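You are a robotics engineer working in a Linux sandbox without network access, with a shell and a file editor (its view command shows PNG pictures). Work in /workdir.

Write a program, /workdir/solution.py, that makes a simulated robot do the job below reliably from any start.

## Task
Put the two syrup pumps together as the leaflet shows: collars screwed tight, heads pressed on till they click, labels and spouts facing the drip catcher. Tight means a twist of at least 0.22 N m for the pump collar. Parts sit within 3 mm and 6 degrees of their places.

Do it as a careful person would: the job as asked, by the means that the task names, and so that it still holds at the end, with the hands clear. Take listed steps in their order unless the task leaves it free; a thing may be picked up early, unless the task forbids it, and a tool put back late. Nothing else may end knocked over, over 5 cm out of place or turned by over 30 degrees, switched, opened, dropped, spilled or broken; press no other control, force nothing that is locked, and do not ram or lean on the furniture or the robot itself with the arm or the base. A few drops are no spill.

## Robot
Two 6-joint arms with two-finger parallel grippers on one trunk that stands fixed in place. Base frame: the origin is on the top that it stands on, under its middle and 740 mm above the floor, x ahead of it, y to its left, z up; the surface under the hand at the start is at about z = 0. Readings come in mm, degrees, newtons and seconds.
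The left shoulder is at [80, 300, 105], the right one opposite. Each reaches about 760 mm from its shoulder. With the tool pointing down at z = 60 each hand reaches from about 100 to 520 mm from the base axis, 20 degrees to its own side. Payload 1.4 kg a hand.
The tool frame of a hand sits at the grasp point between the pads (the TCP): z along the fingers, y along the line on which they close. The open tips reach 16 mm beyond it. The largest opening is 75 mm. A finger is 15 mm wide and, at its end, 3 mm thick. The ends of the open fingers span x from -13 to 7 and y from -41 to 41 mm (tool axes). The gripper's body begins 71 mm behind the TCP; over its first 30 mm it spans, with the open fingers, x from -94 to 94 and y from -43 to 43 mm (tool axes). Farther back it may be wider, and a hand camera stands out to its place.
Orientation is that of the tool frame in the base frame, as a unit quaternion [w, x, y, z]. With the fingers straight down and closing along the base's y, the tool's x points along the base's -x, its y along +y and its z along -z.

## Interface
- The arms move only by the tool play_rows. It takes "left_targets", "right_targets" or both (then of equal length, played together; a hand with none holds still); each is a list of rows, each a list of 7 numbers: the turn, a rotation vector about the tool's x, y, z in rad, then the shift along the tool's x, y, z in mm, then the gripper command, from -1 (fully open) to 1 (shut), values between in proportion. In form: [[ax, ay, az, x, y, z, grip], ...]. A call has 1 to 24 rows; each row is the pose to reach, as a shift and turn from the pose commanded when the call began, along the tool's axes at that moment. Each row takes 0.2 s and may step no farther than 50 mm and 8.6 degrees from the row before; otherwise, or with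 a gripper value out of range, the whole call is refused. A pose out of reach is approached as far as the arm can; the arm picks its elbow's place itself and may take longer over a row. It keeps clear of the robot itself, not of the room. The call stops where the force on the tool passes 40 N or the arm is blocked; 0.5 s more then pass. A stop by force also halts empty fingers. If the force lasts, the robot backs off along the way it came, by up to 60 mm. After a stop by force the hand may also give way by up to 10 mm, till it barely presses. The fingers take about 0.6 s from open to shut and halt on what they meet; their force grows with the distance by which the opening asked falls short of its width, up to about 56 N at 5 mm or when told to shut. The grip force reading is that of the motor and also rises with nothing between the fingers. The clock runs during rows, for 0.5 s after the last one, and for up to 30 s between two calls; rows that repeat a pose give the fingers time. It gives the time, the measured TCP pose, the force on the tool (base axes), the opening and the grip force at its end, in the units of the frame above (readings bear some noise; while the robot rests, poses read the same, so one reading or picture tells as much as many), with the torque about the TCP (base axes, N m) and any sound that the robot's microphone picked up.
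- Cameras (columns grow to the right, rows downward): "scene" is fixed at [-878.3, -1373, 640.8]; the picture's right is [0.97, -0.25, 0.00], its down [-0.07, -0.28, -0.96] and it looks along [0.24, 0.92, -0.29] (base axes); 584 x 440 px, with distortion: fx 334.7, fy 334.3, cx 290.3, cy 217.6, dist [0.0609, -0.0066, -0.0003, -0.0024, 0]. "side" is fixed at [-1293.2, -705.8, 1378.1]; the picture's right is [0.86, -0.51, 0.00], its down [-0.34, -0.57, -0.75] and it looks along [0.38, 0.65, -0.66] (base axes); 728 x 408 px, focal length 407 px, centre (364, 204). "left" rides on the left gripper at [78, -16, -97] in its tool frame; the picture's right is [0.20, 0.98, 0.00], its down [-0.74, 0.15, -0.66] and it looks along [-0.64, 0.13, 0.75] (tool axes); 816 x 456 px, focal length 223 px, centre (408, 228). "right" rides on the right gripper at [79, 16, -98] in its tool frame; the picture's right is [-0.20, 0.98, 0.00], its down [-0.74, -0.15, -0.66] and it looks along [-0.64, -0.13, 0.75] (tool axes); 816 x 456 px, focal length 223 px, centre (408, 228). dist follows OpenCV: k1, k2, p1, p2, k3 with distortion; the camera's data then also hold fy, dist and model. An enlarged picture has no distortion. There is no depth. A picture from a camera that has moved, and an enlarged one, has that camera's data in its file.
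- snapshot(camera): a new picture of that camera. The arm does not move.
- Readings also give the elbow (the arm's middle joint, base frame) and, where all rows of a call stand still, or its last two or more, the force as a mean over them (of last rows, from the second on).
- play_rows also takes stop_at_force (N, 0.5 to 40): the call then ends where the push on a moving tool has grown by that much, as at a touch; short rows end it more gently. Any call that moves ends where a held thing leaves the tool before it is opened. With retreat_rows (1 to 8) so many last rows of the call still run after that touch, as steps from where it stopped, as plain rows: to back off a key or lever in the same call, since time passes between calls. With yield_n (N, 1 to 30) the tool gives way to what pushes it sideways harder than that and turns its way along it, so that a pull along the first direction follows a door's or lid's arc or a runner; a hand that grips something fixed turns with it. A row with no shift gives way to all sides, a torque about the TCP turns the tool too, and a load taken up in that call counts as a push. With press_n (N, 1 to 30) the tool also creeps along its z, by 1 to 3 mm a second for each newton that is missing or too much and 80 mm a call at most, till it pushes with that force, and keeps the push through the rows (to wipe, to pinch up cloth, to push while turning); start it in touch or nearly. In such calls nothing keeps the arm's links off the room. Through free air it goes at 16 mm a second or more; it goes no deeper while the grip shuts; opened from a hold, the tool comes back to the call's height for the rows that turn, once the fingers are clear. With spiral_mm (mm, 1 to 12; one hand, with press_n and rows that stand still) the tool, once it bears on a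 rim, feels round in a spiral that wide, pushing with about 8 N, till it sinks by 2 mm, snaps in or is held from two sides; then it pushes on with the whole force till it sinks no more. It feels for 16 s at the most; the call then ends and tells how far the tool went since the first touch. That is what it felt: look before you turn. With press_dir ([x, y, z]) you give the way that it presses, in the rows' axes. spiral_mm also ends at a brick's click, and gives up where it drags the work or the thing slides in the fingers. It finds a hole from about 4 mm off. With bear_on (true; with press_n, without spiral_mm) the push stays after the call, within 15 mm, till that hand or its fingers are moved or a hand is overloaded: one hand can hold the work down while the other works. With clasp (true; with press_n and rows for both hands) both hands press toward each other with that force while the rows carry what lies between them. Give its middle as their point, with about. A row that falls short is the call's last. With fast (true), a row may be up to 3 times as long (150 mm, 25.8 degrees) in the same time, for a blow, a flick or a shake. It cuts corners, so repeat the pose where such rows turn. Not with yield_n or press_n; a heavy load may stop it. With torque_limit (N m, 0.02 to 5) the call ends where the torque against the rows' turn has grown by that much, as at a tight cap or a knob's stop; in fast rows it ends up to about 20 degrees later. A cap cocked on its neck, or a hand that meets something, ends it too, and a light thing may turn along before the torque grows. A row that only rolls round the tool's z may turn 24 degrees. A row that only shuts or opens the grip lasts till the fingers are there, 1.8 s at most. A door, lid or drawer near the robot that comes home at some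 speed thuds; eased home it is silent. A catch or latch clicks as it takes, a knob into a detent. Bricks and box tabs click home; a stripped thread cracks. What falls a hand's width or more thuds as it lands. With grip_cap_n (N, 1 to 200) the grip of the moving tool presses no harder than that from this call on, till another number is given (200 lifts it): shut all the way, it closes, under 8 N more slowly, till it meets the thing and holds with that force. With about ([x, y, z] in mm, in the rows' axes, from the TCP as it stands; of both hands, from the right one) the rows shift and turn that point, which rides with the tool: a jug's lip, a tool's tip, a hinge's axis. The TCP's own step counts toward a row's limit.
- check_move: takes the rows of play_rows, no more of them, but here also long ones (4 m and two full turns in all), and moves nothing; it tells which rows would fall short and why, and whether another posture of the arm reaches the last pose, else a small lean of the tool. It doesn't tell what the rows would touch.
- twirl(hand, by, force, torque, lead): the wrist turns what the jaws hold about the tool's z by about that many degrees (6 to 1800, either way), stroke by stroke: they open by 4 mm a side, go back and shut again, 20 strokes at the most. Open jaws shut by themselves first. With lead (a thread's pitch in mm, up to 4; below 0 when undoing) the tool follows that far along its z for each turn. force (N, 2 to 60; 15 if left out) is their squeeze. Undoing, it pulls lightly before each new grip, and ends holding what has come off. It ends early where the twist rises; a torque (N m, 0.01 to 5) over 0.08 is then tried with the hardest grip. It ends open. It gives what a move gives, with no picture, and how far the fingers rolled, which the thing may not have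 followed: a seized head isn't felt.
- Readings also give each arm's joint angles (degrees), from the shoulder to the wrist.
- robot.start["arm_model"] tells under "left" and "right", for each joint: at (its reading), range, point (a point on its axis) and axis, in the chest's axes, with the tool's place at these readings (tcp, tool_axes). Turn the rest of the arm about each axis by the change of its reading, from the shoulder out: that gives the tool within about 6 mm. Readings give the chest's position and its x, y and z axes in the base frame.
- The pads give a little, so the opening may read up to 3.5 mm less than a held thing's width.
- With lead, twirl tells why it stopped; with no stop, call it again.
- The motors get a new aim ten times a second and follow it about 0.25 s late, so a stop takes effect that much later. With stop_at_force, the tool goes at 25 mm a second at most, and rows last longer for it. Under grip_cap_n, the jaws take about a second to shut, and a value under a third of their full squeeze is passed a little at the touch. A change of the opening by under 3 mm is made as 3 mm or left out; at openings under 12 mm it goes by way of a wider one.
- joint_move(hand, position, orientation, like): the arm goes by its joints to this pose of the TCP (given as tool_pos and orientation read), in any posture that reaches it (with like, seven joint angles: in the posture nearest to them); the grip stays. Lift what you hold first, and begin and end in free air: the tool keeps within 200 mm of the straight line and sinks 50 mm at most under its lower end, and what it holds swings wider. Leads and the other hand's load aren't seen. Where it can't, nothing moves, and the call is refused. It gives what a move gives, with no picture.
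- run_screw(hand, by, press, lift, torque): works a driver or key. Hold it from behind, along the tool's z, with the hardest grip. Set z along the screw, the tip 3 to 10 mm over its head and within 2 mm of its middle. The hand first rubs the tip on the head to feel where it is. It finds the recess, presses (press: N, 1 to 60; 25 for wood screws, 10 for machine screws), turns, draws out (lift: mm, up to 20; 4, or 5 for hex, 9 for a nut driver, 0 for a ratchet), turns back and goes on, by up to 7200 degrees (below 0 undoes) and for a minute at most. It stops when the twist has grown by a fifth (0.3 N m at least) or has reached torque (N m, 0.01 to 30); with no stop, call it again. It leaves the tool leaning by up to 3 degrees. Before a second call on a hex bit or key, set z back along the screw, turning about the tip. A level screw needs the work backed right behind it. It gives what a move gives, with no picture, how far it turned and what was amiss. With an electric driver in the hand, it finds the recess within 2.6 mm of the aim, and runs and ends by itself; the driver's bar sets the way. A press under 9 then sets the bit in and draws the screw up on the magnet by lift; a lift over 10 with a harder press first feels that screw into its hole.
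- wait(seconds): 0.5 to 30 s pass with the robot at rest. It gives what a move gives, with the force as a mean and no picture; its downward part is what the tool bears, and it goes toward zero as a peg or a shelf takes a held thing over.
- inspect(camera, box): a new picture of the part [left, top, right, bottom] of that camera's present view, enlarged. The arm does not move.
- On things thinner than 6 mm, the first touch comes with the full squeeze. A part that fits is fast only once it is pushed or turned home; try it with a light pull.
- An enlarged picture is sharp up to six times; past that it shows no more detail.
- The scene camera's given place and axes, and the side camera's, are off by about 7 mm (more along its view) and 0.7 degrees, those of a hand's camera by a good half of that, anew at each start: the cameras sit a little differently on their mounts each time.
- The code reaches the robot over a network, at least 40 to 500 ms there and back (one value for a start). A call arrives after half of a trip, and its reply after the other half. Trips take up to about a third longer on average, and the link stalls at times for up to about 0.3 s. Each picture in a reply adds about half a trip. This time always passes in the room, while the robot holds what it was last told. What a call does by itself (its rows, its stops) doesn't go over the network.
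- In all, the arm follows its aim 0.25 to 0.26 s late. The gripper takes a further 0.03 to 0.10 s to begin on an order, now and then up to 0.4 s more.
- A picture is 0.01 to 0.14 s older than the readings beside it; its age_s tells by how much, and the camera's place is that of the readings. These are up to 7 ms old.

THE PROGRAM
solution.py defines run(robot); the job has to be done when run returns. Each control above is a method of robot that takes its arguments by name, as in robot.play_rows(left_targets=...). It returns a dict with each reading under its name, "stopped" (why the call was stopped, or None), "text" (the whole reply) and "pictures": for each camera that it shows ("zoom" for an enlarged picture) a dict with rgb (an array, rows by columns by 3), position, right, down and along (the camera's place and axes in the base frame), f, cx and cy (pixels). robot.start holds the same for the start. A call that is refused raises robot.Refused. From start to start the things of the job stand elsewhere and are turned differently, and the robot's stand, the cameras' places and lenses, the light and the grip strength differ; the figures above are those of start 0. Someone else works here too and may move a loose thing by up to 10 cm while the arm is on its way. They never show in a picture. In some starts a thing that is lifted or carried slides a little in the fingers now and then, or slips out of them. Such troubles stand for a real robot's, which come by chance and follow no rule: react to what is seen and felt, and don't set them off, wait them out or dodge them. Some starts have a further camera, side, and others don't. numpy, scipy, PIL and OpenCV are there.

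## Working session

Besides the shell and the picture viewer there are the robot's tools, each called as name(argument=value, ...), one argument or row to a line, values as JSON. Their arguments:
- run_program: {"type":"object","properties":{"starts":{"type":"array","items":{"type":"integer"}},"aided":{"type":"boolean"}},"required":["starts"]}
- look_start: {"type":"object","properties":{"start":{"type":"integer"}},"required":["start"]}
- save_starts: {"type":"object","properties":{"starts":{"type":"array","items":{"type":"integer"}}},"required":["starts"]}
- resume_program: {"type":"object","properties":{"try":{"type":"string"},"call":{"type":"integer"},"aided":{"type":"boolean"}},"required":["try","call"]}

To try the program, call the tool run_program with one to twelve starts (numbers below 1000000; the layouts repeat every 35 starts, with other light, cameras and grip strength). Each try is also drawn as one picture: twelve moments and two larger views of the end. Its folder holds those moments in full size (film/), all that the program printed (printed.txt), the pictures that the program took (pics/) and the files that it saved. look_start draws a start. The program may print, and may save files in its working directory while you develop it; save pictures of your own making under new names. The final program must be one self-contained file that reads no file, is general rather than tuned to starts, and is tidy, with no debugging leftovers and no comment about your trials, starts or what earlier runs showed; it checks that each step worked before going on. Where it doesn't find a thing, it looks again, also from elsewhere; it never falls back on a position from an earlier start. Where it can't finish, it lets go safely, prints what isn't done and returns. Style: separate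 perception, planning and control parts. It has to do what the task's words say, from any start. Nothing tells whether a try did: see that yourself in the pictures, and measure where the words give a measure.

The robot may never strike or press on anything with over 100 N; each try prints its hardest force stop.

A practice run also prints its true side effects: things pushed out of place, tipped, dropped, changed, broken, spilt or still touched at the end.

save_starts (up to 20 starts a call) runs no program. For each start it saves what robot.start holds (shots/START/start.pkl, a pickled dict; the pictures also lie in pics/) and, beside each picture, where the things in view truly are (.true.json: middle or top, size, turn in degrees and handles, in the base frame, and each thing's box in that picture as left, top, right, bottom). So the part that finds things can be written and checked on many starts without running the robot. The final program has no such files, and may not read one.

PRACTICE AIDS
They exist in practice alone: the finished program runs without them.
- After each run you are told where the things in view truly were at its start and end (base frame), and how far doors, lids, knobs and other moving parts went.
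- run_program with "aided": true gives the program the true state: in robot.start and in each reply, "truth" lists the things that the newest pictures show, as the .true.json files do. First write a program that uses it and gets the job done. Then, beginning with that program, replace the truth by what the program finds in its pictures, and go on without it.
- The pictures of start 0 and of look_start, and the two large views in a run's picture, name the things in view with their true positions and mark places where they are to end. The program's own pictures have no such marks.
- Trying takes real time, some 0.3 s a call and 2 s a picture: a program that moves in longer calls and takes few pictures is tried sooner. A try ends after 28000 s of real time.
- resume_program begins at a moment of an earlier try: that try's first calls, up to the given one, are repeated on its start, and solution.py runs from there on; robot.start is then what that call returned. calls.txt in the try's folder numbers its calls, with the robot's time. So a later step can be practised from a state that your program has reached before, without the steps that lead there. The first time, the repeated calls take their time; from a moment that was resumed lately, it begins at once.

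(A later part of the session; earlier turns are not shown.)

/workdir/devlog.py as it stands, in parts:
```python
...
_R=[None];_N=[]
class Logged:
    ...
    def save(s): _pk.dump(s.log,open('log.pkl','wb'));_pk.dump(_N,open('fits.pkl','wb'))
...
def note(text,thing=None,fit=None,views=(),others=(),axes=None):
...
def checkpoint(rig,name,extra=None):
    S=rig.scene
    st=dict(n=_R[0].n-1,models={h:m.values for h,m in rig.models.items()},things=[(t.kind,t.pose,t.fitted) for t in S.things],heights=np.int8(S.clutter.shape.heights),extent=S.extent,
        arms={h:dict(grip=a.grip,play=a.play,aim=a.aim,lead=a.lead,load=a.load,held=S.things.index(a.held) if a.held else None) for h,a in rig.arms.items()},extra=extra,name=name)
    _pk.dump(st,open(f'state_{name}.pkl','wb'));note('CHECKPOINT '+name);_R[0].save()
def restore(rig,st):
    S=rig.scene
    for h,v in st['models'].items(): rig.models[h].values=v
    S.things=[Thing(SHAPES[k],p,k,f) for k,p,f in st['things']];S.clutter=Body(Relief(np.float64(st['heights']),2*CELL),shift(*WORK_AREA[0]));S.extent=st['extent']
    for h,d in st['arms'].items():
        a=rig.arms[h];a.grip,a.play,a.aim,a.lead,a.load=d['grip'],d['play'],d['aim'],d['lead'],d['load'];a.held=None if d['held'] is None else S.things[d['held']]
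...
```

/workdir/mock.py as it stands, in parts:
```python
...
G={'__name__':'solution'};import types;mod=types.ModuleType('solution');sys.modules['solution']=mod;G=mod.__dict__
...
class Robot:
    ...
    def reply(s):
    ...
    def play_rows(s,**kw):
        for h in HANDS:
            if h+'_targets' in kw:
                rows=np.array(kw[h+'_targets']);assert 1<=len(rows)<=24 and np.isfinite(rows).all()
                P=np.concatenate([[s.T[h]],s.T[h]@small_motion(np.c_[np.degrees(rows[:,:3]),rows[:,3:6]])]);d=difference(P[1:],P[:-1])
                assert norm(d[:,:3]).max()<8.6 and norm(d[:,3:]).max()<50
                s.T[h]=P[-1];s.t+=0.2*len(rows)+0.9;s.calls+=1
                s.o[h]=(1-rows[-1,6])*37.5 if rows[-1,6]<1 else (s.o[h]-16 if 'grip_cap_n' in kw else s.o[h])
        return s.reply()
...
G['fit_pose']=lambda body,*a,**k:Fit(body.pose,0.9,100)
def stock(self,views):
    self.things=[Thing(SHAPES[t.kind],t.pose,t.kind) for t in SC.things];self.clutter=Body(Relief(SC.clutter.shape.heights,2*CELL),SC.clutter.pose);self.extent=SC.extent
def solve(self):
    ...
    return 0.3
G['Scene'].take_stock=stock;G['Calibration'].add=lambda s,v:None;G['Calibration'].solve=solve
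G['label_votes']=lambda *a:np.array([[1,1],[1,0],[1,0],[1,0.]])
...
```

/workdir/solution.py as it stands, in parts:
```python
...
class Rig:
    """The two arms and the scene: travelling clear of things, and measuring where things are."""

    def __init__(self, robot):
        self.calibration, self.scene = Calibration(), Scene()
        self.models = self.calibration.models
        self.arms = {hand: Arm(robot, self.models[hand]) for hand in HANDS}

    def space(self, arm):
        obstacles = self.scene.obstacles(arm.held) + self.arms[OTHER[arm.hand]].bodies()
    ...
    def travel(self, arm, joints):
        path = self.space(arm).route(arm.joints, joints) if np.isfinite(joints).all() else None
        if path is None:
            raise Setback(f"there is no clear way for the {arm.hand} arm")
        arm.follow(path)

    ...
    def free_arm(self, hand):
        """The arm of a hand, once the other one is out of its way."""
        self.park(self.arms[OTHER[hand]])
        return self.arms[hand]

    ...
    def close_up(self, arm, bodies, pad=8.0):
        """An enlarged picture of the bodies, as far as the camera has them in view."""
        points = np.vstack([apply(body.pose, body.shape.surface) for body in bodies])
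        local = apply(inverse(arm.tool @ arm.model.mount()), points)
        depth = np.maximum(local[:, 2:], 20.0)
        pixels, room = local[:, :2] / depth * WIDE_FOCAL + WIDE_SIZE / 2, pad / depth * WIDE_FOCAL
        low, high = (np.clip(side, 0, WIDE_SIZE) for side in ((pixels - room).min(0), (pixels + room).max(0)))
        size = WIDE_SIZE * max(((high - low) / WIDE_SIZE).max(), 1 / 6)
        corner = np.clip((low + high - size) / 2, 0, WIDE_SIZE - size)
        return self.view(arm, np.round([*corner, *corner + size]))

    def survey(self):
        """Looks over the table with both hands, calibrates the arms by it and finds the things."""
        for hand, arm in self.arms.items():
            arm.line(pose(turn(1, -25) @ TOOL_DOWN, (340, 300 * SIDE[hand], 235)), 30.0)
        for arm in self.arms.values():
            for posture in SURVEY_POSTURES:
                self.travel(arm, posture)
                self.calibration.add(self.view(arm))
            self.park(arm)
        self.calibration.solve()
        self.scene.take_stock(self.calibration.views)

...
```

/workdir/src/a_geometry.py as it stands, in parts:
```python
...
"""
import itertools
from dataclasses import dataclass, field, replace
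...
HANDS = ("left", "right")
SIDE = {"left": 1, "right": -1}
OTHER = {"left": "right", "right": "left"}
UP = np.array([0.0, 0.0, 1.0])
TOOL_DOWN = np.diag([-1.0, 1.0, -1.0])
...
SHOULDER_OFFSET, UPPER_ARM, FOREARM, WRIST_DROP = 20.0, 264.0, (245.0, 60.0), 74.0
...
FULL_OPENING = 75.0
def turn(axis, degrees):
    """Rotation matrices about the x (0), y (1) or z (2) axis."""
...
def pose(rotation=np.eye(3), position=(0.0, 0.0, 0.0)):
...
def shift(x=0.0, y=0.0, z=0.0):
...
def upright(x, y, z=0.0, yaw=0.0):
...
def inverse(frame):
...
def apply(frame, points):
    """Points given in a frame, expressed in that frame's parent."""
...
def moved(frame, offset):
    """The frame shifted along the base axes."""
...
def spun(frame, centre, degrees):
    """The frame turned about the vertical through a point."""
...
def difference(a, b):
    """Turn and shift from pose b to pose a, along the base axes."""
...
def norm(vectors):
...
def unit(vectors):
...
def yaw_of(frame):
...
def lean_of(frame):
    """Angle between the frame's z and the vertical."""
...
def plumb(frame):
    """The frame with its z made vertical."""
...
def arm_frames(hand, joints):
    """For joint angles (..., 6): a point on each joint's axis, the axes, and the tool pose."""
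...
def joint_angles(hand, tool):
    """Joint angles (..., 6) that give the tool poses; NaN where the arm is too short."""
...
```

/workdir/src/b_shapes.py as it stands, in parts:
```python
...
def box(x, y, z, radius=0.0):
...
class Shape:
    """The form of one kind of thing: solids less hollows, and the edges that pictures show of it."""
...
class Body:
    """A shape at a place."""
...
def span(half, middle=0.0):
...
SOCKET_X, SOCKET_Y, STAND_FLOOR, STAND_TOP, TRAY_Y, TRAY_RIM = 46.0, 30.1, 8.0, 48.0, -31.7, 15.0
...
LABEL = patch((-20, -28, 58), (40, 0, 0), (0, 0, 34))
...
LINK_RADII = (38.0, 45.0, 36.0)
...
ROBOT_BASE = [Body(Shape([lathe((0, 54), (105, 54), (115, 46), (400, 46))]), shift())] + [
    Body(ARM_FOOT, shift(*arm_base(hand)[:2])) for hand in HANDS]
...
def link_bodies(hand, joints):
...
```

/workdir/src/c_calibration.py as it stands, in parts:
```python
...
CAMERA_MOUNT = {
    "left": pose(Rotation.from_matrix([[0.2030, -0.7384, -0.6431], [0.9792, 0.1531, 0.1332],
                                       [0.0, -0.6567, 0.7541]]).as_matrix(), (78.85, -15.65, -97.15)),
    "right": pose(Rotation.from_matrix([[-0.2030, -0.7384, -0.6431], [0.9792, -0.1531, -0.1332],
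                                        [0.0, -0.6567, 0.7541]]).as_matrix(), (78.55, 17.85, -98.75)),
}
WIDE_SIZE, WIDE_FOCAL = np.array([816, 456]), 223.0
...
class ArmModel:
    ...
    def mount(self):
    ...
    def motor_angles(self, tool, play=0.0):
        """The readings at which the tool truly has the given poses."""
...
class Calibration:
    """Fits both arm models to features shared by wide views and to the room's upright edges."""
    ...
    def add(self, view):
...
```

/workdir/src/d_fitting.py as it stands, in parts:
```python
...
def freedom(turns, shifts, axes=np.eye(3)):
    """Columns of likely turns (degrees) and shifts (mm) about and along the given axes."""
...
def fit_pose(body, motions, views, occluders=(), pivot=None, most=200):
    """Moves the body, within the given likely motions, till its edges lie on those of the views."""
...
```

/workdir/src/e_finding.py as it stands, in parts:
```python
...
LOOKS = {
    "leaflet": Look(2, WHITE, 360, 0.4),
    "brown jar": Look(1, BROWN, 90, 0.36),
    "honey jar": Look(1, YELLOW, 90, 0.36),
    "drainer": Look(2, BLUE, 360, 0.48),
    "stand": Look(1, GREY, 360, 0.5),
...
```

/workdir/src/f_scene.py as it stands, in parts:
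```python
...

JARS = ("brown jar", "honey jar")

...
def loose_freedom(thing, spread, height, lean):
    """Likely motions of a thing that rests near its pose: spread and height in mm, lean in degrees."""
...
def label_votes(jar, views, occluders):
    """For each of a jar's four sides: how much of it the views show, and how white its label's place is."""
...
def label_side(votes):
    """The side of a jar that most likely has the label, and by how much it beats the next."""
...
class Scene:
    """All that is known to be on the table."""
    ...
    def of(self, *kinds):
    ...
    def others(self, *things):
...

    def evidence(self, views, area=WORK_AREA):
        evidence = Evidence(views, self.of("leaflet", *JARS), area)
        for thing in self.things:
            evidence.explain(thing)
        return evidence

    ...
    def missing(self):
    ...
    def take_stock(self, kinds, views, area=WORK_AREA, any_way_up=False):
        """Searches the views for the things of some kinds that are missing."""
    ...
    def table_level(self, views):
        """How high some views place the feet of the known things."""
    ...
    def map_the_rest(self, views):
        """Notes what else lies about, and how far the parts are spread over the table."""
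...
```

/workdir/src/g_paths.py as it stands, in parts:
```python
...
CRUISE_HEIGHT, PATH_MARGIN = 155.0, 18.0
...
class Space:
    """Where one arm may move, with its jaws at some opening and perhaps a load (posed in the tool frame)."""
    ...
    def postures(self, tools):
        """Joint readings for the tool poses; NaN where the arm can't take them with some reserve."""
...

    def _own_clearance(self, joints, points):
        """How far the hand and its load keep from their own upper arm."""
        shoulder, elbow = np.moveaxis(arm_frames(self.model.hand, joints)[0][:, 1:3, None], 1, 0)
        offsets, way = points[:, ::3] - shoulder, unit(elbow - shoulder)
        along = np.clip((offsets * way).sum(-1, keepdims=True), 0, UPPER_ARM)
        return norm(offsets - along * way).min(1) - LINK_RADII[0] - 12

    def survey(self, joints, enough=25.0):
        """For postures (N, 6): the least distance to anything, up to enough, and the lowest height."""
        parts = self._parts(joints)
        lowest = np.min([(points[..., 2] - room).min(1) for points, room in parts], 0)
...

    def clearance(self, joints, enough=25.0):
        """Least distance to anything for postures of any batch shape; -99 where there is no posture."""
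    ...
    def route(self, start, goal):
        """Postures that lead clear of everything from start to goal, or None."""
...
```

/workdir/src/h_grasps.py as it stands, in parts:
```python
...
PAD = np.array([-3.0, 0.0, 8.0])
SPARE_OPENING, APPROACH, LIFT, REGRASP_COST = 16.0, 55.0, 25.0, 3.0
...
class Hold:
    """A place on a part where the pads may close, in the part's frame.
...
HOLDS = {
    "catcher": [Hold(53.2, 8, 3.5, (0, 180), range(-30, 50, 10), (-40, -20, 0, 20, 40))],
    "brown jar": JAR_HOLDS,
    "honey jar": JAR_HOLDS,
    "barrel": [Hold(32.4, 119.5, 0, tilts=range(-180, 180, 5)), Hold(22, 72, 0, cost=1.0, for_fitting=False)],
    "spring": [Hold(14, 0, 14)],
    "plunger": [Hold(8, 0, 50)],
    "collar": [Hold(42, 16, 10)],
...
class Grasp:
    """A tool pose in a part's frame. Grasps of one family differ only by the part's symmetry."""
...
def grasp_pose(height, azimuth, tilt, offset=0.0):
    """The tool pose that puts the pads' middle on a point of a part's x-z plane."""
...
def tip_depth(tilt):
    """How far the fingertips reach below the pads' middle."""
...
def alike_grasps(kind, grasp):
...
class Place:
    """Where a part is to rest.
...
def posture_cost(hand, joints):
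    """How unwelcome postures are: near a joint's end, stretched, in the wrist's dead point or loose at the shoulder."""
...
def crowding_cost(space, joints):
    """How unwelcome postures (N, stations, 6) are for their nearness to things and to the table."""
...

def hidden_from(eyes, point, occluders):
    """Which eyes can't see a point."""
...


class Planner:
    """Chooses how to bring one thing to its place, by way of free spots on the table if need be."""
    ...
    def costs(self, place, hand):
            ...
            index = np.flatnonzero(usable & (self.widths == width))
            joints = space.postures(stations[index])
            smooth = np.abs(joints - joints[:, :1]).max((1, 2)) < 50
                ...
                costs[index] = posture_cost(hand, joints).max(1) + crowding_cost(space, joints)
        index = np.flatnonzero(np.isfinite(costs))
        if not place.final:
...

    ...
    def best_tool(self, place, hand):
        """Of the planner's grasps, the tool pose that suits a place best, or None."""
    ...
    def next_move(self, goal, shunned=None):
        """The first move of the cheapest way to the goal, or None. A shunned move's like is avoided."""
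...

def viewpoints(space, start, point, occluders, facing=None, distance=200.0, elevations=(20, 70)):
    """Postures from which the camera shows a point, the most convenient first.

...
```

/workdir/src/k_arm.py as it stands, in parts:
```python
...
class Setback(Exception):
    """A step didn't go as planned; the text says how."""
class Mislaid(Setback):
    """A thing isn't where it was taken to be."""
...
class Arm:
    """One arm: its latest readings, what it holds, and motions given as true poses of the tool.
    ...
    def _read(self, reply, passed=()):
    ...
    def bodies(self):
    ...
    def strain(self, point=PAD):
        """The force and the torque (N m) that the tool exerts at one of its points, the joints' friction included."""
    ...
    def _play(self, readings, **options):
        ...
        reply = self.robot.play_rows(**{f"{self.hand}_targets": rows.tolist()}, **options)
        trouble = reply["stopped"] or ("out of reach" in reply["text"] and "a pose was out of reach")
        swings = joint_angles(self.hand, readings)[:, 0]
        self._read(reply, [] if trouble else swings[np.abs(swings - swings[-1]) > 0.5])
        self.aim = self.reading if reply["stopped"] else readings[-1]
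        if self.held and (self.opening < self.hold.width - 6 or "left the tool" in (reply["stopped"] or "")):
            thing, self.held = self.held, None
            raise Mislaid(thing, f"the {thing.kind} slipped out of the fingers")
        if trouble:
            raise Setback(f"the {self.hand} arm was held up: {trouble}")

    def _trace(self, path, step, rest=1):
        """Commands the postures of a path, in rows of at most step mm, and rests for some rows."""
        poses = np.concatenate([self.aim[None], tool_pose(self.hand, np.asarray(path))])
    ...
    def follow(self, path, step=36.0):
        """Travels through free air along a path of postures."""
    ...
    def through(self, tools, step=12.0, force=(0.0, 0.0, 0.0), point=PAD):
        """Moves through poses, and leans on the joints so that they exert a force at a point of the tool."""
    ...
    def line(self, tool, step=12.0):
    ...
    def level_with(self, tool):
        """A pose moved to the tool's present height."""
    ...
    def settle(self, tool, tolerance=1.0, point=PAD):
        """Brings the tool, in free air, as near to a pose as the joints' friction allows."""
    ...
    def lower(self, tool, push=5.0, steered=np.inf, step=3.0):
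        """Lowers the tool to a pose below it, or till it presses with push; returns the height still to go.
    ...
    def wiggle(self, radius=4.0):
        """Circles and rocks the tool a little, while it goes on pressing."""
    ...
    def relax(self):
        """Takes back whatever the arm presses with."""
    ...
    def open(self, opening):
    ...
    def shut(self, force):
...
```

```bash
cd /workdir && python3 - <<'P'
s=open('src/g_paths.py').read()
a=s.index("    def _own_clearance(");b=s.index("    def survey(")
s=s[:a]+'''    def _own_clearance(self, joints, points):
        """How far the hand and its load keep from their own upper arm, and the wrist from the arm's first axis."""
        foot, shoulder, elbow, _, wrist, _ = np.moveaxis(arm_frames(self.model.hand, joints)[0][:, :, None], 1, 0)
        offsets, way = points[:, ::3] - shoulder, unit(elbow - shoulder)
        along = np.clip((offsets * way).sum(-1, keepdims=True), 0, UPPER_ARM)
        return np.minimum(norm(offsets - along * way).min(1) - LINK_RADII[0] - 12,
                          ((wrist - foot) * unit(shoulder - foot)).sum((1, 2)) - 40)

'''+s[b:]
open('src/g_paths.py','w').write(s)
s=open('src/k_arm.py').read()
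a=s.index('        trouble = reply["stopped"]');b=s.index("    def _trace(")
s=s[:a]+'''        swings = joint_angles(self.hand, readings)[:, 0]
        self._read(reply, [] if reply["stopped"] else swings[np.abs(swings - swings[-1]) > 0.5])
        short = "out of reach" in reply["text"] and norm(difference(readings[-1], self.reading) * (3, 3, 3, 1, 1, 1)) > 6
        self.aim = self.reading if reply["stopped"] or short else readings[-1]
        if self.held and (self.opening < self.hold.width - 6 or "left the tool" in (reply["stopped"] or "")):
            thing, self.held = self.held, None
            raise Mislaid(thing, f"the {thing.kind} slipped out of the fingers")
        if reply["stopped"] or short:
            raise Setback(f"the {self.hand} arm was held up: {reply['stopped'] or 'a pose was out of reach'}")

'''+s[b:]
open('src/k_arm.py','w').write(s)

s=open('src/h_grasps.py').read()
s=s.replace('''    "spring": [Hold(14, 0, 14)],
    "plunger": [Hold(8, 0, 50)],''','''    "spring": [Hold(14, 0, 14, offsets=(0, -4, -8))],
    "plunger": [Hold(8, 0, 50, offsets=(0, -4, -8))],''')
s=s.replace('''def hidden_from(''','''def station_costs(space, stations):
    """How unwelcome sequences (N, stations) of tool poses are; infinite where one can't be followed."""
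    joints, costs = space.postures(stations), np.full(len(stations), np.inf)
    smooth = np.abs(joints - joints[:, :1]).max((1, 2)) < 50
    if smooth.any():
        costs[smooth] = posture_cost(space.model.hand, joints[smooth]).max(1) + crowding_cost(space, joints[smooth])
    return costs


def hidden_from(''')
a=s.index("            joints = space.postures(stations[index])");b=s.index("        index = np.flatnonzero(np.isfinite(costs))")
s=s[:a]+"            costs[index] = station_costs(space, stations[index])\n"+s[b:]
s=s.replace('''def viewpoints(''','''def longest_stroke(models, obstacles, collar, hands):
    """For turning a collar clockwise: the hand, its first grasp and the angle that it can sweep from there."""
    hold, azimuths, options = HOLDS["collar"][0], np.arange(0, 360, 6), []
    for hand, tilt in itertools.product(hands, range(-20, 80, 10)):
        grasps = grasp_pose(max(hold.height, hold.lowest + tip_depth(tilt)), azimuths, tilt)
        tools = collar.pose @ grasps
        space = Space(models[hand], obstacles, hold.width + SPARE_OPENING)
        costs = station_costs(space, np.stack([tools, tools @ shift(z=-APPROACH)], 1))
        joints = space.postures(tools)
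        for first in np.flatnonzero(np.isfinite(costs)):
            for count in range(3, 24):
                swept = (first - np.arange(count + 1)) % len(azimuths)
                if not np.abs(np.diff(joints[swept], axis=0)).max() < 20:
                    break
                options.append((costs[swept].max() + 40 / count, hand, grasps[first], 6.0 * count))
    best = min(options, key=lambda option: option[0], default=(np.inf,))
    return best[1:] if np.isfinite(best[0]) else None


def best_shove(models, obstacles, start, length):
    """For pushing along the y of a frame with the shut fingertips: the hand and its first tool pose."""
    tools = np.array([start @ grasp_pose(tip_depth(tilt), azimuth, tilt)
                      for azimuth in range(0, 360, 180) for tilt in range(-30, 70, 10)])
    stations = np.stack([tools, tools @ shift(z=-APPROACH), moved(tools, (0, 0, LIFT)),
                         moved(tools, start[:3, 1] * length)], 1)
    costs = np.array([station_costs(Space(models[hand], obstacles, 0.0), stations) for hand in HANDS])
    row, index = np.unravel_index(np.argmin(costs + 0.4 * (1 + tools[:, 2, 2])), costs.shape)
    return (HANDS[row], tools[index]) if np.isfinite(costs[row, index]) else None


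def viewpoints(''')
open('src/h_grasps.py','w').write(s)
P
cat > src/l_rig.py <<'P'
# ======================================================================================
# Control: both arms among the things
# ======================================================================================

SURVEY_POSTURES = np.array([[20, -25, 127, 35, 37, 86], [16, -9, 110, 59, 50, 110], [-6, 23, 29, 79, 112, 111],
                            [-81, 3, 98, 76, 48, 109], [-54, -20, 87, 77, 101, -101], [3, -11, 109, 79, 133, -101],
                            [53, -2, 94, 75, 134, -96], [19, -11, 112, 73, 135, -102]], float)
PARKED = np.array([-50.0, -28.0, 75.0, 55.0, 90.0, 0.0])
UNSEEN = Body(Shape([box((420, 900), span(900), (0, 285))]), shift())
FAIR_SUPPORT, GOOD_SUPPORT = 0.42, 0.6


class Rig:
    """The two arms and the scene: travelling clear of things, and measuring where things are."""

    def __init__(self, robot):
        self.calibration, self.scene = Calibration(), Scene()
        self.models = self.calibration.models
        self.arms = {hand: Arm(robot, self.models[hand]) for hand in HANDS}

    def space(self, arm):
        obstacles = self.scene.obstacles(arm.held) + self.arms[OTHER[arm.hand]].bodies()
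        if not self.scene.things:
            return Space(arm.model, obstacles + [UNSEEN], arm.opening, floor=CRUISE_HEIGHT)
        if arm.held is None:
            return Space(arm.model, obstacles, arm.opening)
        return Space(arm.model, obstacles, arm.opening, Body(arm.held.shape, arm.load), keep_level=arm.held.kind in JARS)

    def travel(self, arm, joints):
        path = self.space(arm).route(arm.joints, joints) if np.isfinite(joints).all() else None
        if path is None:
            raise Setback(f"there is no clear way for the {arm.hand} arm")
        arm.follow(path)

    def travel_to(self, arm, tool):
        self.travel(arm, arm.model.motor_angles(tool))

    def park(self, arm):
        if np.abs(arm.joints - PARKED).max() > 5:
            self.travel(arm, PARKED)

    def free_arm(self, hand):
        """The arm of a hand, once the other one is out of its way."""
        self.park(self.arms[OTHER[hand]])
        return self.arms[hand]

    def view(self, arm, box=None):
        view = arm.view(box)
        view.robot = ROBOT_BASE + link_bodies(arm.hand, arm.joints) + self.arms[OTHER[arm.hand]].bodies()
        return view

    def close_up(self, arm, bodies, pad=8.0):
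        """An enlarged picture of the bodies, as far as the camera has them in view."""
        points = np.vstack([apply(body.pose, body.shape.surface) for body in bodies])
        local = apply(inverse(arm.tool @ arm.model.mount()), points)
        depth = np.maximum(local[:, 2:], 20.0)
        pixels, room = local[:, :2] / depth * WIDE_FOCAL + WIDE_SIZE / 2, pad / depth * WIDE_FOCAL
        low, high = (np.clip(side, 0, WIDE_SIZE) for side in ((pixels - room).min(0), (pixels + room).max(0)))
        size = WIDE_SIZE * max(((high - low) / WIDE_SIZE).max(), 1 / 6)
        corner = np.clip((low + high - size) / 2, 0, WIDE_SIZE - size)
        return self.view(arm, np.round([*corner, *corner + size]))

    def look_at(self, point, occluders, **wishes):
        """Brings a hand's camera to where it shows a point; returns that arm, or None."""
        options = [(cost + (np.abs(arm.joints - PARKED).max() < 5) / 2, arm.hand, joints) for arm in self.arms.values()
                   for cost, joints in viewpoints(self.space(arm), arm.joints, point, occluders, **wishes)]
        for _, hand, joints in sorted(options, key=lambda option: option[0])[:4]:
            with suppress(Setback):
                self.travel(self.free_arm(hand), joints)
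                return self.arms[hand]
        return None

    def sweep(self):
        """Wide views of the whole table, from both hands."""
        views = []
        for arm in self.arms.values():
            for posture in SURVEY_POSTURES:
                if not self.scene.things or self.space(arm).clearance(posture[None])[0] > PATH_MARGIN:
                    with suppress(Setback):
                        self.travel(arm, posture)
                        views.append(self.view(arm))
            self.park(arm)
        return views

    def survey(self):
        """Looks over the table with both hands, calibrates the arms by it and finds the things."""
        for hand, arm in self.arms.items():
            arm.line(pose(turn(1, -25) @ TOOL_DOWN, (340, 300 * SIDE[hand], 235)), 30.0)
        views, kinds = self.sweep(), list(LOOKS)
        for view in views:
            self.calibration.add(view)
        miss = self.calibration.solve()
        self.scene.take_stock(kinds[:3], views)
        self.scene.take_stock(kinds[3:6], views)
        levels = [self.scene.table_level([view for view in views if view.hand == hand]) for hand in HANDS]
        note('calibration %.2f levels %s' % (miss, levels))
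        for hand, level in zip(HANDS, levels):
            self.calibration.lower(hand, level)
        for thing in self.scene.things:
            thing.pose = moved(thing.pose, (0, 0, -thing.pose[2, 3]))
        self.scene.take_stock(kinds[1:], views)
        self.scene.map_the_rest(views)
        return views

    def fit(self, arm, thing, spread=3.0, height=2.0, lean=None, views=None):
        """The best fit of a resting thing to a close-up, near where it is taken to be."""
        views = views or [self.close_up(arm, [thing], 6 + 2 * spread)]
        lean = lean or (2.0 if thing.kind in ("barrel", "plunger") else 0.4)
        fits = []
        for looseness in (1, 2.5):
            motions = loose_freedom(thing, spread * looseness, height * looseness ** 0.5, lean * looseness)
            fits.append(fit_pose(thing, motions, views, self.scene.others(thing)))
            note('measure', thing, fits[-1], views, self.scene.others(thing))
            if fits[0].support > GOOD_SUPPORT:
                break
        return max(fits, key=lambda fit: fit.support + 0.03 * (fit is fits[0]))

    def measure(self, arm, thing, *wishes, **named):
        """Measures anew where a resting thing is; tells whether the pictures bear that out."""
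        fit = self.fit(arm, thing, *wishes, **named)
        shown = fit.support > FAIR_SUPPORT and fit.seen > 20
        if shown:
            self.scene.move(thing, fit.pose)
        return shown

    def measure_held(self, arm):
        """Measures how the held thing sits between the fingers; tells whether the picture bears that out."""
        thing, fits = arm.held, []
        views = [self.close_up(arm, [thing], 12.0)]
        for looseness in (1.0, 4.0):
            motions = freedom([1.0, 2.5 * looseness, 1.0], [1.2 * looseness, 0.6, 1.2 * looseness], arm.tool[:3, :3])
            fits.append(fit_pose(thing, motions, views, self.scene.others(thing), apply(arm.tool, PAD)))
            note('held', thing, fits[-1], views, self.scene.others(thing), arm.tool)
            if fits[0].support > GOOD_SUPPORT:
                break
        fit = max(fits, key=lambda fit: fit.support + 0.03 * (fit is fits[0]))
        if fit.support > FAIR_SUPPORT:
            thing.pose, arm.load = fit.pose, inverse(arm.tool) @ fit.pose
        return fit.support > FAIR_SUPPORT

    def read_label(self, jar, views):
        """Turns a jar's frame so that its label is on the -y side, with further looks where the views leave doubt."""
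        views = list(views)
        for _ in range(4):
            votes = label_votes(jar, views, self.scene.others(jar))
            side, margin = label_side(votes)
            note('label %s %d %.2f %s' % (jar.kind, side, margin, votes.T.ravel()))
            if margin > 0.3 and votes[side, 1] > 0.3:
                break
            for wanted in np.argsort(votes[:, 0] - 2 * votes[:, 1]):
                frame = jar.pose @ pose(turn(2, 90 * wanted))
                arm = self.look_at(apply(frame, LABEL[:4].mean(0)), self.scene.things, facing=-frame[:3, 1],
                                   elevations=(10, 55))
                if arm:
                    views.append(self.view(arm))
                    break
        jar.pose = jar.pose @ pose(turn(2, 90 * label_side(label_votes(jar, views, self.scene.others(jar)))[0]))
P
cat > src/m_skills.py <<'P'
# ======================================================================================
# Control: picking, placing and fitting
# ======================================================================================

SQUEEZE = {"catcher": 25, "brown jar": 40, "honey jar": 40, "barrel": 25, "spring": 12, "plunger": 25, "collar": 25, "head": 35}


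def grip(arm, tool, width, force):
    """Goes straight to a tool pose and shuts the fingers on something of a width; tells whether they have it."""
    arm.line(tool, 8.0)
    arm.settle(tool)
    arm.shut(force)
    note('gripped %.1f of %.1f miss %.1f' % (arm.opening, width, arm.miss(tool)))
    return -4.5 < arm.opening - width < 2.5


def let_go(arm, spare=SPARE_OPENING):
    arm.relax()
    arm.open(arm.opening + 2 + spare)
    arm.line(arm.tool @ shift(z=-APPROACH))


def pick(rig, thing, move):
    """Takes a thing with the grasp of a move and lifts it."""
    arm, hold, planned = rig.free_arm(move.hand), move.grasp.hold, thing.middle
    arm.open(hold.width + SPARE_OPENING)
    rig.travel_to(arm, thing.pose @ move.grasp.pose @ shift(z=-APPROACH))
    if not rig.measure(arm, thing):
        raise Mislaid(thing, f"the {thing.kind} isn't where it was")
    if norm(thing.middle - planned) > 14:
        raise Setback(f"the {thing.kind} has been moved")
    arm.settle(thing.pose @ move.grasp.pose @ shift(z=-APPROACH / 2), 1.5)
    rig.measure(arm, thing, 1.0, 1.0)
    if not grip(arm, thing.pose @ move.grasp.pose, hold.width, SQUEEZE[thing.kind]):
        raise Mislaid(thing, f"the fingers missed the {thing.kind}")
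    arm.held, arm.hold, arm.load = thing, hold, inverse(arm.tool) @ thing.pose
    arm.line(moved(arm.tool, (0, 0, LIFT)), 8.0)
    rig.measure_held(arm)
    return arm


def carry(rig, arm, place):
    """Brings the held thing over a place; returns the pose that the thing is to have there."""
    thing = arm.held
    grasps = alike_grasps(thing.kind, Grasp(inverse(arm.load), arm.hold, 0, 0.0))
    tool = Planner(rig.scene, rig.models, thing, grasps).best_tool(place, arm.hand)
    if tool is None:
        raise Setback(f"the {thing.kind} can't be put down as it is held")
    rig.travel_to(arm, moved(tool, (0, 0, place.rise)))
    return tool @ arm.load


def set_down(rig, arm, place):
    thing, goal = arm.held, carry(rig, arm, place)
    rig.measure_held(arm)
    arm.settle(moved(goal, (0, 0, 10)) @ inverse(arm.load), 1.5)
    left = arm.lower(moved(goal, (0, 0, -8)) @ inverse(arm.load), push=3.5, steered=12)
    note('set down left %.1f' % left)
    let_go(arm)
    thing.pose = goal
    if not rig.measure(arm, thing):
        raise Mislaid(thing, f"the {thing.kind} didn't stay where it was put")


def bring(rig, thing, goal):
    """Brings a thing over its place in the assembly; returns the arm and the pose that the thing is to have."""
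    for _ in range(4):
        move = Planner(rig.scene, rig.models, thing).next_move(goal)
        if move is None:
            break
        note('move %s %s tilt %.0f final %s' % (thing.kind, move.hand, lean_of(move.grasp.pose @ pose(TOOL_DOWN)), move.place.final))
        arm = pick(rig, thing, move)
        if move.place.final:
            return arm, carry(rig, arm, goal)
        set_down(rig, arm, move.place)
    raise Setback(f"there is no way to bring the {thing.kind} to its place")


@dataclass(frozen=True)
class Fitting:
    """How a part goes down onto its seat; heights are those of the part's foot in the seat's frame.

    It first meets the seat at entry, is let go at release and comes to rest at rest. It counts as in
    when it has come within slack of release. Its point at the height guide has to be steered best.
    """
    entry: float
    release: float
    rest: float
    slack: float
    guide: float = 0.0
    push: float = 5.0
    spare: float = SPARE_OPENING


def trial_offsets(toward):
    """Sideways offsets to try in turn, first along the camera's line of sight, where pictures tell least."""
    ahead = unit(toward * (1, 1, 0))
    steps = [(0, 0), (0, 0), (1.8, 0), (-1.8, 0), (0, 1.5), (0, -1.5), (3.3, 0), (-3.3, 0)]
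    return [along * ahead + across * np.cross(UP, ahead) for along, across in steps]


def insert(rig, arm, goal, locate_seat, fitting):
    """Lowers the held part onto its seat, which locate_seat measures; goal is where the part is to rest."""
    thing, sight = arm.held, arm.held.middle - apply(arm.tool, CAMERA_MOUNT[arm.hand][:3, 3])
    for offset in trial_offsets(sight):
        for gap in (12.0, 7.0):
            rig.measure_held(arm)
            seat = moved(upright(*locate_seat(arm)[:3, 3], yaw_of(goal)), offset)
            guide = apply(arm.load, (0, 0, fitting.guide))
            arm.settle(seat @ shift(z=fitting.entry + gap) @ inverse(arm.load), 0.8, guide)
        tool = seat @ shift(z=fitting.release - 3 * (fitting.release == fitting.rest)) @ inverse(arm.load)
        steered = seat[2, 3] + fitting.entry + 1 - (tool @ arm.load)[2, 3]
        note('over %s %s' % (thing.kind, difference(thing.pose, seat)))
        left = arm.lower(tool, fitting.push, steered)
        for _ in range(4):
            if thing.pose[2, 3] - seat[2, 3] < fitting.release + fitting.slack:
                note('in %s %s' % (thing.kind, difference(thing.pose, seat)))
                return seat
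            arm.wiggle()
            left, before = arm.lower(tool, fitting.push + 2), left
            if before - left < 2.5:
                break
        note('blocked %s %s' % (thing.kind, difference(thing.pose, seat)))
        rig.view(arm)
        arm.line(moved(arm.level_with(tool), (0, 0, steered + 12 - left)), 6.0)
    raise Setback(f"the {thing.kind} doesn't go in")


def shove(rig, start, length, thing):
    """Pushes a thing with the shut fingertips, from a frame along its y."""
    plan = best_shove(rig.models, rig.scene.obstacles(thing), start, length)
    if plan is None:
        raise Setback(f"there is no room to push the {thing.kind}")
    arm, tool = rig.free_arm(plan[0]), plan[1]
    arm.shut(10)
    rig.travel_to(arm, moved(tool, (0, 0, LIFT)))
    return arm, tool


def screw(rig, collar, hands):
    """Turns a collar clockwise, stroke by stroke, till it is tight."""
    plan = longest_stroke(rig.models, rig.scene.obstacles(collar), collar, hands)
    if plan is None:
        raise Setback("there is no room to turn the collar")
    (hand, grasp, angle), width = plan, HOLDS["collar"][0].width
    note('stroke %s tilt %.0f angle %.0f' % (hand, lean_of(grasp @ pose(TOOL_DOWN)), angle))
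    arm = rig.free_arm(hand)
    arm.open(width + SPARE_OPENING)
    rig.travel_to(arm, collar.pose @ grasp @ shift(z=-APPROACH))
    total = 0
    for stroke in range(int(1500 / angle) + 1):
        rig.measure(arm, collar, 1.5, 2.0, 1.0)
        first, axis = plumb(collar.pose) @ grasp, collar.pose[:3, 3]
        if not grip(arm, first, width, 30):
            raise Setback("the fingers missed the collar")
        twist = 0
        for turned in np.arange(6, angle + 1, 6):
            arm.through(spun(first, axis, -turned)[None], force=(0, 0, -3))
            twist = -arm.strain()[5]
            note('  turn %.0f got %.1f strain %s twist %.2f T %.2f %s' % (total + turned, -difference(arm.tool, first)[2], arm.strain()[:3], twist, _R[0].last[hand + '_wrist_torque'][2], arm.heard))
            if twist > 0.4:
                break
        total += turned
        arm.relax()
        arm.open(width + SPARE_OPENING)
        if twist > 0.4:
            arm.line(arm.tool @ shift(z=-APPROACH))
            return arm
        arm.through(np.array([spun(first, axis, -back) for back in np.linspace(turned, 0, 12)]), 16.0)
    raise Setback("the collar doesn't get tight")


def press_home(arm, point):
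    """Presses the held part straight down, harder and harder, till it clicks."""
    start, arm.heard = arm.tool, ""
    for force in np.arange(4, 37, 3):
        arm.through(arm.level_with(start)[None], 6.0, (0, 0, -force), point)
        note('  press %.0f moved %s strain %s F %s %s' % (force, difference(arm.tool, start), arm.strain()[:3], _R[0].last[arm.hand + '_wrist_force'], arm.heard))
        if "click" in arm.heard:
            return True
    return False
P
sed -i 's/^import itertools$/import itertools\nfrom contextlib import suppress/' src/a_geometry.py
python3 - <<'P'
s=open('/workdir/src/f_scene.py').read()
s=s.replace('''    def evidence(self, views''','''    def move(self, thing, frame):
        """Gives a thing a new pose; what has been fitted to the stand goes along with it."""
        for part in self.things if thing.kind == "stand" else ():
            if part.fitted:
                part.pose = frame @ inverse(thing.pose) @ part.pose
        thing.pose = frame

    def evidence(self, views''')
open('/workdir/src/f_scene.py','w').write(s)
s=open('/workdir/src/m_skills.py').read()
a=s.index("def shove(");b=s.index("def screw(")
s=s[:a]+'''def shove(rig, thing, stand, way, length):
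    """Pushes a thing with the shut fingertips; way is the frame, on the stand, along whose y they go."""
    plan = best_shove(rig.models, rig.scene.obstacles(thing), stand.pose @ way, length)
    if plan is None:
        raise Setback(f"there is no room to push the {thing.kind}")
    arm, tool_on_stand = rig.free_arm(plan[0]), inverse(stand.pose) @ plan[1]
    arm.open(FULL_OPENING)
    rig.travel_to(arm, plan[1] @ shift(z=-APPROACH))
    if not rig.measure(arm, stand):
        raise Mislaid(stand, "the stand isn't where it was")
    arm.shut(10)
    tool, ahead = stand.pose @ tool_on_stand, (stand.pose @ way)[:3, 1]
    arm.line(moved(tool, (0, 0, LIFT)))
    if arm.lower(tool, steered=0, step=5.0) > 3:
        raise Setback(f"the fingers don't get down beside the {thing.kind}")
    for gone in np.arange(3, length + 9, 3):
        arm.through(moved(tool, ahead * gone)[None])
        note('  shove %.0f at %s strain %s' % (gone, apply(inverse(stand.pose), apply(arm.tool, PAD)), arm.strain()[:3]))
        if (arm.tool - tool)[:3, 3] @ ahead > length or arm.strain()[:3] @ ahead > 5:
            break
    arm.relax()
    arm.line(moved(arm.tool, -8 * ahead) @ shift(z=-APPROACH))
    arm.open(FULL_OPENING)
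    return arm


'''+s[b:]
open('/workdir/src/m_skills.py','w').write(s)
P
cat > exp6.py <<'P'
FITTINGS={'brown jar':Fitting(40,0,0,5),'honey jar':Fitting(40,0,0,5),'barrel':Fitting(134,21,16,5,60),'spring':Fitting(149,137,81,5,spare=10),'plunger':Fitting(149,111,111,12),
 'collar':Fitting(186,122,122,14,27),'head':Fitting(186,170,170,11)}
def put(rig,kind,k):
    S=rig.scene;stand=S.of('stand')[0];F=FITTINGS[kind];sock=shift((-SOCKET_X,SOCKET_X)[k],SOCKET_Y,STAND_FLOOR);jar=S.of(JARS[k])[0]
    base=lambda:plumb(stand.pose@sock) if kind in JARS else upright(*jar.pose[:3,3],yaw_of(stand.pose))
    near=lambda kd:min(S.of(kd),key=lambda t:norm((t.pose-jar.pose)[:2,3])+1000*(not t.fitted))
    def locate(arm):
        if kind in JARS: rig.measure(arm,stand,2,2);return base()
        rig.measure(arm,jar,2,2);ax=apply(jar.pose,(0,0,134));f=upright(*(ax-(0,0,134)))
        for kd in {'barrel':(),'spring':('barrel',),'plunger':('barrel',),'collar':('barrel','plunger'),'head':('collar','plunger')}[kind]:
            t=near(kd);t.pose=upright(*f[:2,3],f[2,3]+t.z);rig.measure(arm,t,0.7,1.0 if kd=='barrel' else 3,0.7);top=apply(t.pose,(0,0,t.shape.high[2]));note('top of %s %s'%(kd,top-f[:3,3]));t.z=t.pose[2,3]-f[2,3];xy=top[:2]
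        return f if kind=='barrel' else upright(*xy,f[2,3])
    g0=base()@shift(z=F.rest);thing=min([t for t in S.of(kind) if not t.fitted],key=lambda t:norm(t.middle-g0[:3,3]))
    arm,goal=bring(rig,thing,Place(g0,F.release-F.rest,F.entry+14-F.rest,True,F.spare))
    seat=insert(rig,arm,goal,locate,F);rig.view(arm)
    if kind=='head': note('click %s'%press_home(arm,apply(arm.load,(0,0,10))));rig.view(arm)
    z=thing.pose[2,3]-seat[2,3];let_go(arm,F.spare);thing.z=F.rest if kind not in('collar','head','plunger') else z;thing.pose=seat@shift(z=thing.z);thing.fitted=True;rig.view(arm)
    if kind=='spring': S.things.remove(thing);return
    rig.measure(arm,thing,1.5,3,1.5);note('rests %s %s'%(kind,difference(thing.pose,seat)));thing.z=thing.pose[2,3]-seat[2,3]
    return thing
def catcher(rig):
    S=rig.scene;stand=S.of('stand')[0];c=S.of('catcher')[0];off=shift(0,TRAY_Y-19,TRAY_RIM)
    arm,goal=bring(rig,c,Place(plumb(stand.pose@off),0,25,True,9));spin=inverse(plumb(stand.pose@off))@goal
    for z in(20,10):
        rig.measure_held(arm);rig.measure(arm,stand);goal=plumb(stand.pose@off)@spin;arm.settle(moved(goal,(0,0,z))@inverse(arm.load))
    arm.lower(moved(goal,(0,0,-3))@inverse(arm.load),3.5,5);let_go(arm,9);c.pose=goal@shift(z=-2)
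    arm=shove(rig,c,stand,shift(0,TRAY_Y-19-27-14,TRAY_RIM+3),30)
    c.pose=stand.pose@shift(0,TRAY_Y,STAND_FLOOR);rig.measure(arm,stand,1,1);rig.measure(arm,c,2,2,2);note('catcher %s'%difference(inverse(stand.pose)@c.pose,shift()));c.fitted=True
def collar(rig,k):
    t=put(rig,'collar',k);checkpoint(rig,'collaron%d'%k);arm=screw(rig,t,HANDS);z=t.pose[2,3];rig.measure(arm,t,1,3,1);t.z=t.pose[2,3]-rig.scene.of(JARS[k])[0].pose[2,3];note('tight at %.1f'%t.z)
def survey(rig):
    V=rig.survey();note('missing %s'%rig.scene.missing())
    for jar in rig.scene.of(*JARS): rig.read_label(jar,V)
STEPS=[('survey',survey),('catcher',catcher)]+[(JARS[k][:5],lambda r,k=k:put(r,JARS[k],k)) for k in(0,1)]+[(f'{kd}{k}',lambda r,k=k,kd=kd:collar(r,k) if kd=='collar' else put(r,kd,k)) for kd in('barrel','spring','plunger','collar','head') for k in(0,1)]
def run(robot):
    st=_pk.loads(_b64.b64decode(STATE)) if 'STATE' in globals() else None
    R=Logged(robot,st['n'] if st else 0);rig=Rig(R);names=[n for n,_ in STEPS];first=0
    if st: restore(rig,st);first=names.index(st['name'])+1
    try:
        for name,f in STEPS[first:]: f(rig);checkpoint(rig,name)
    except Exception as e:
        note(_tb.format_exc());print(name,repr(e)[:200])
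    finally: R.save()
P
python3 - <<'P'
s=open('/workdir/devlog.py').read()
s=s.replace("things=[(t.kind,t.pose,t.fitted) for t in S.things],","things=[(t.kind,t.pose,t.fitted) for t in S.things],zs=[getattr(t,'z',0) for t in S.things],")
s=s.replace("    for h,d in st['arms'].items():","    for t,z in zip(S.things,st['zs']): t.z=z\n    for h,d in st['arms'].items():")
open('/workdir/devlog.py','w').write(s)
s=open('/workdir/mock.py').read()
s=s.replace("def stock(self,views):","def stock(self,*a,**k):\n    if self.things: return").replace("G['Scene'].take_stock=stock;","G['Scene'].take_stock=stock;G['Scene'].table_level=lambda s,v:0.;G['Scene'].map_the_rest=lambda s,v:0.;G['Calibration'].lower=lambda *a:0;")
s=s.replace("s.o[h]-16 if 'grip_cap_n' in kw","s.o[h]-17 if 'grip_cap_n' in kw")
open('/workdir/mock.py','w').write(s)
P
./build.sh devlog.py exp6.py; export OMP_NUM_THREADS=1; (for r in 0 1 4 5; do python3 mock.py 008_start$r; done > /tmp/f1.txt 2>&1 & for r in 8 9 13 17; do python3 mock.py 008_start$r; done > /tmp/f2.txt 2>&1; wait; cat /tmp/f1.txt /tmp/f2.txt)
```

```text
barrel1 Setback('there is no way to bring the barrel to its place')
008_start0 sim 535 s, 219 calls, cpu 10 s
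catcher Setback('there is no room to push the catcher')
008_start1 sim 165 s, 44 calls, cpu 2 s
barrel1 Setback('there is no way to bring the barrel to its place')
008_start4 sim 576 s, 236 calls, cpu 12 s
barrel0 Setback('there is no way to bring the barrel to its place')
008_start5 sim 354 s, 129 calls, cpu 6 s
barrel0 Setback('there is no way to bring the barrel to its place')
008_start8 sim 431 s, 159 calls, cpu 8 s
barrel1 Setback('there is no way to bring the barrel to its place')
008_start9 sim 537 s, 216 calls, cpu 8 s
barrel0 Setback('there is no way to bring the barrel to its place')
008_start13 sim 451 s, 173 calls, cpu 8 s
collar0 Setback("the collar doesn't get tight")
008_start17 sim 1701 s, 792 calls, cpu 26 s
```

```bash
cd /workdir && ls && wc -l src/*.py *.py
```

```text
ba0.py
ba1.py
build.sh
calls.py
design.py
dev.py
devlog.py
dims.py
exp1.py
exp2.py
exp3.py
exp4.py
exp5.py
exp6.py
fit1.py
kin0.py
mock.py
mont.py
old
pics
refit.py
runs
shapefit.py
shots
show.py
solution.py
src
start0
summ.py
t.py
t2.py
tfind.py
tplan.py
   202 src/a_geometry.py
   281 src/b_shapes.py
   238 src/c_calibration.py
   121 src/d_fitting.py
   191 src/e_finding.py
   167 src/f_scene.py
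   150 src/g_paths.py
   268 src/h_grasps.py
   177 src/k_arm.py
   157 src/l_rig.py
   196 src/m_skills.py
    43 ba0.py
    40 ba1.py
    13 calls.py
    39 design.py
   136 dev.py
    51 devlog.py
    54 dims.py
    33 exp1.py
    17 exp2.py
    27 exp3.py
    46 exp4.py
    18 exp5.py
    43 exp6.py
    39 fit1.py
    17 kin0.py
    41 mock.py
     9 mont.py
    12 refit.py
    55 shapefit.py
    12 show.py
  2264 solution.py
     5 summ.py
     4 t.py
    10 t2.py
    15 tfind.py
    22 tplan.py
  5213 total
```

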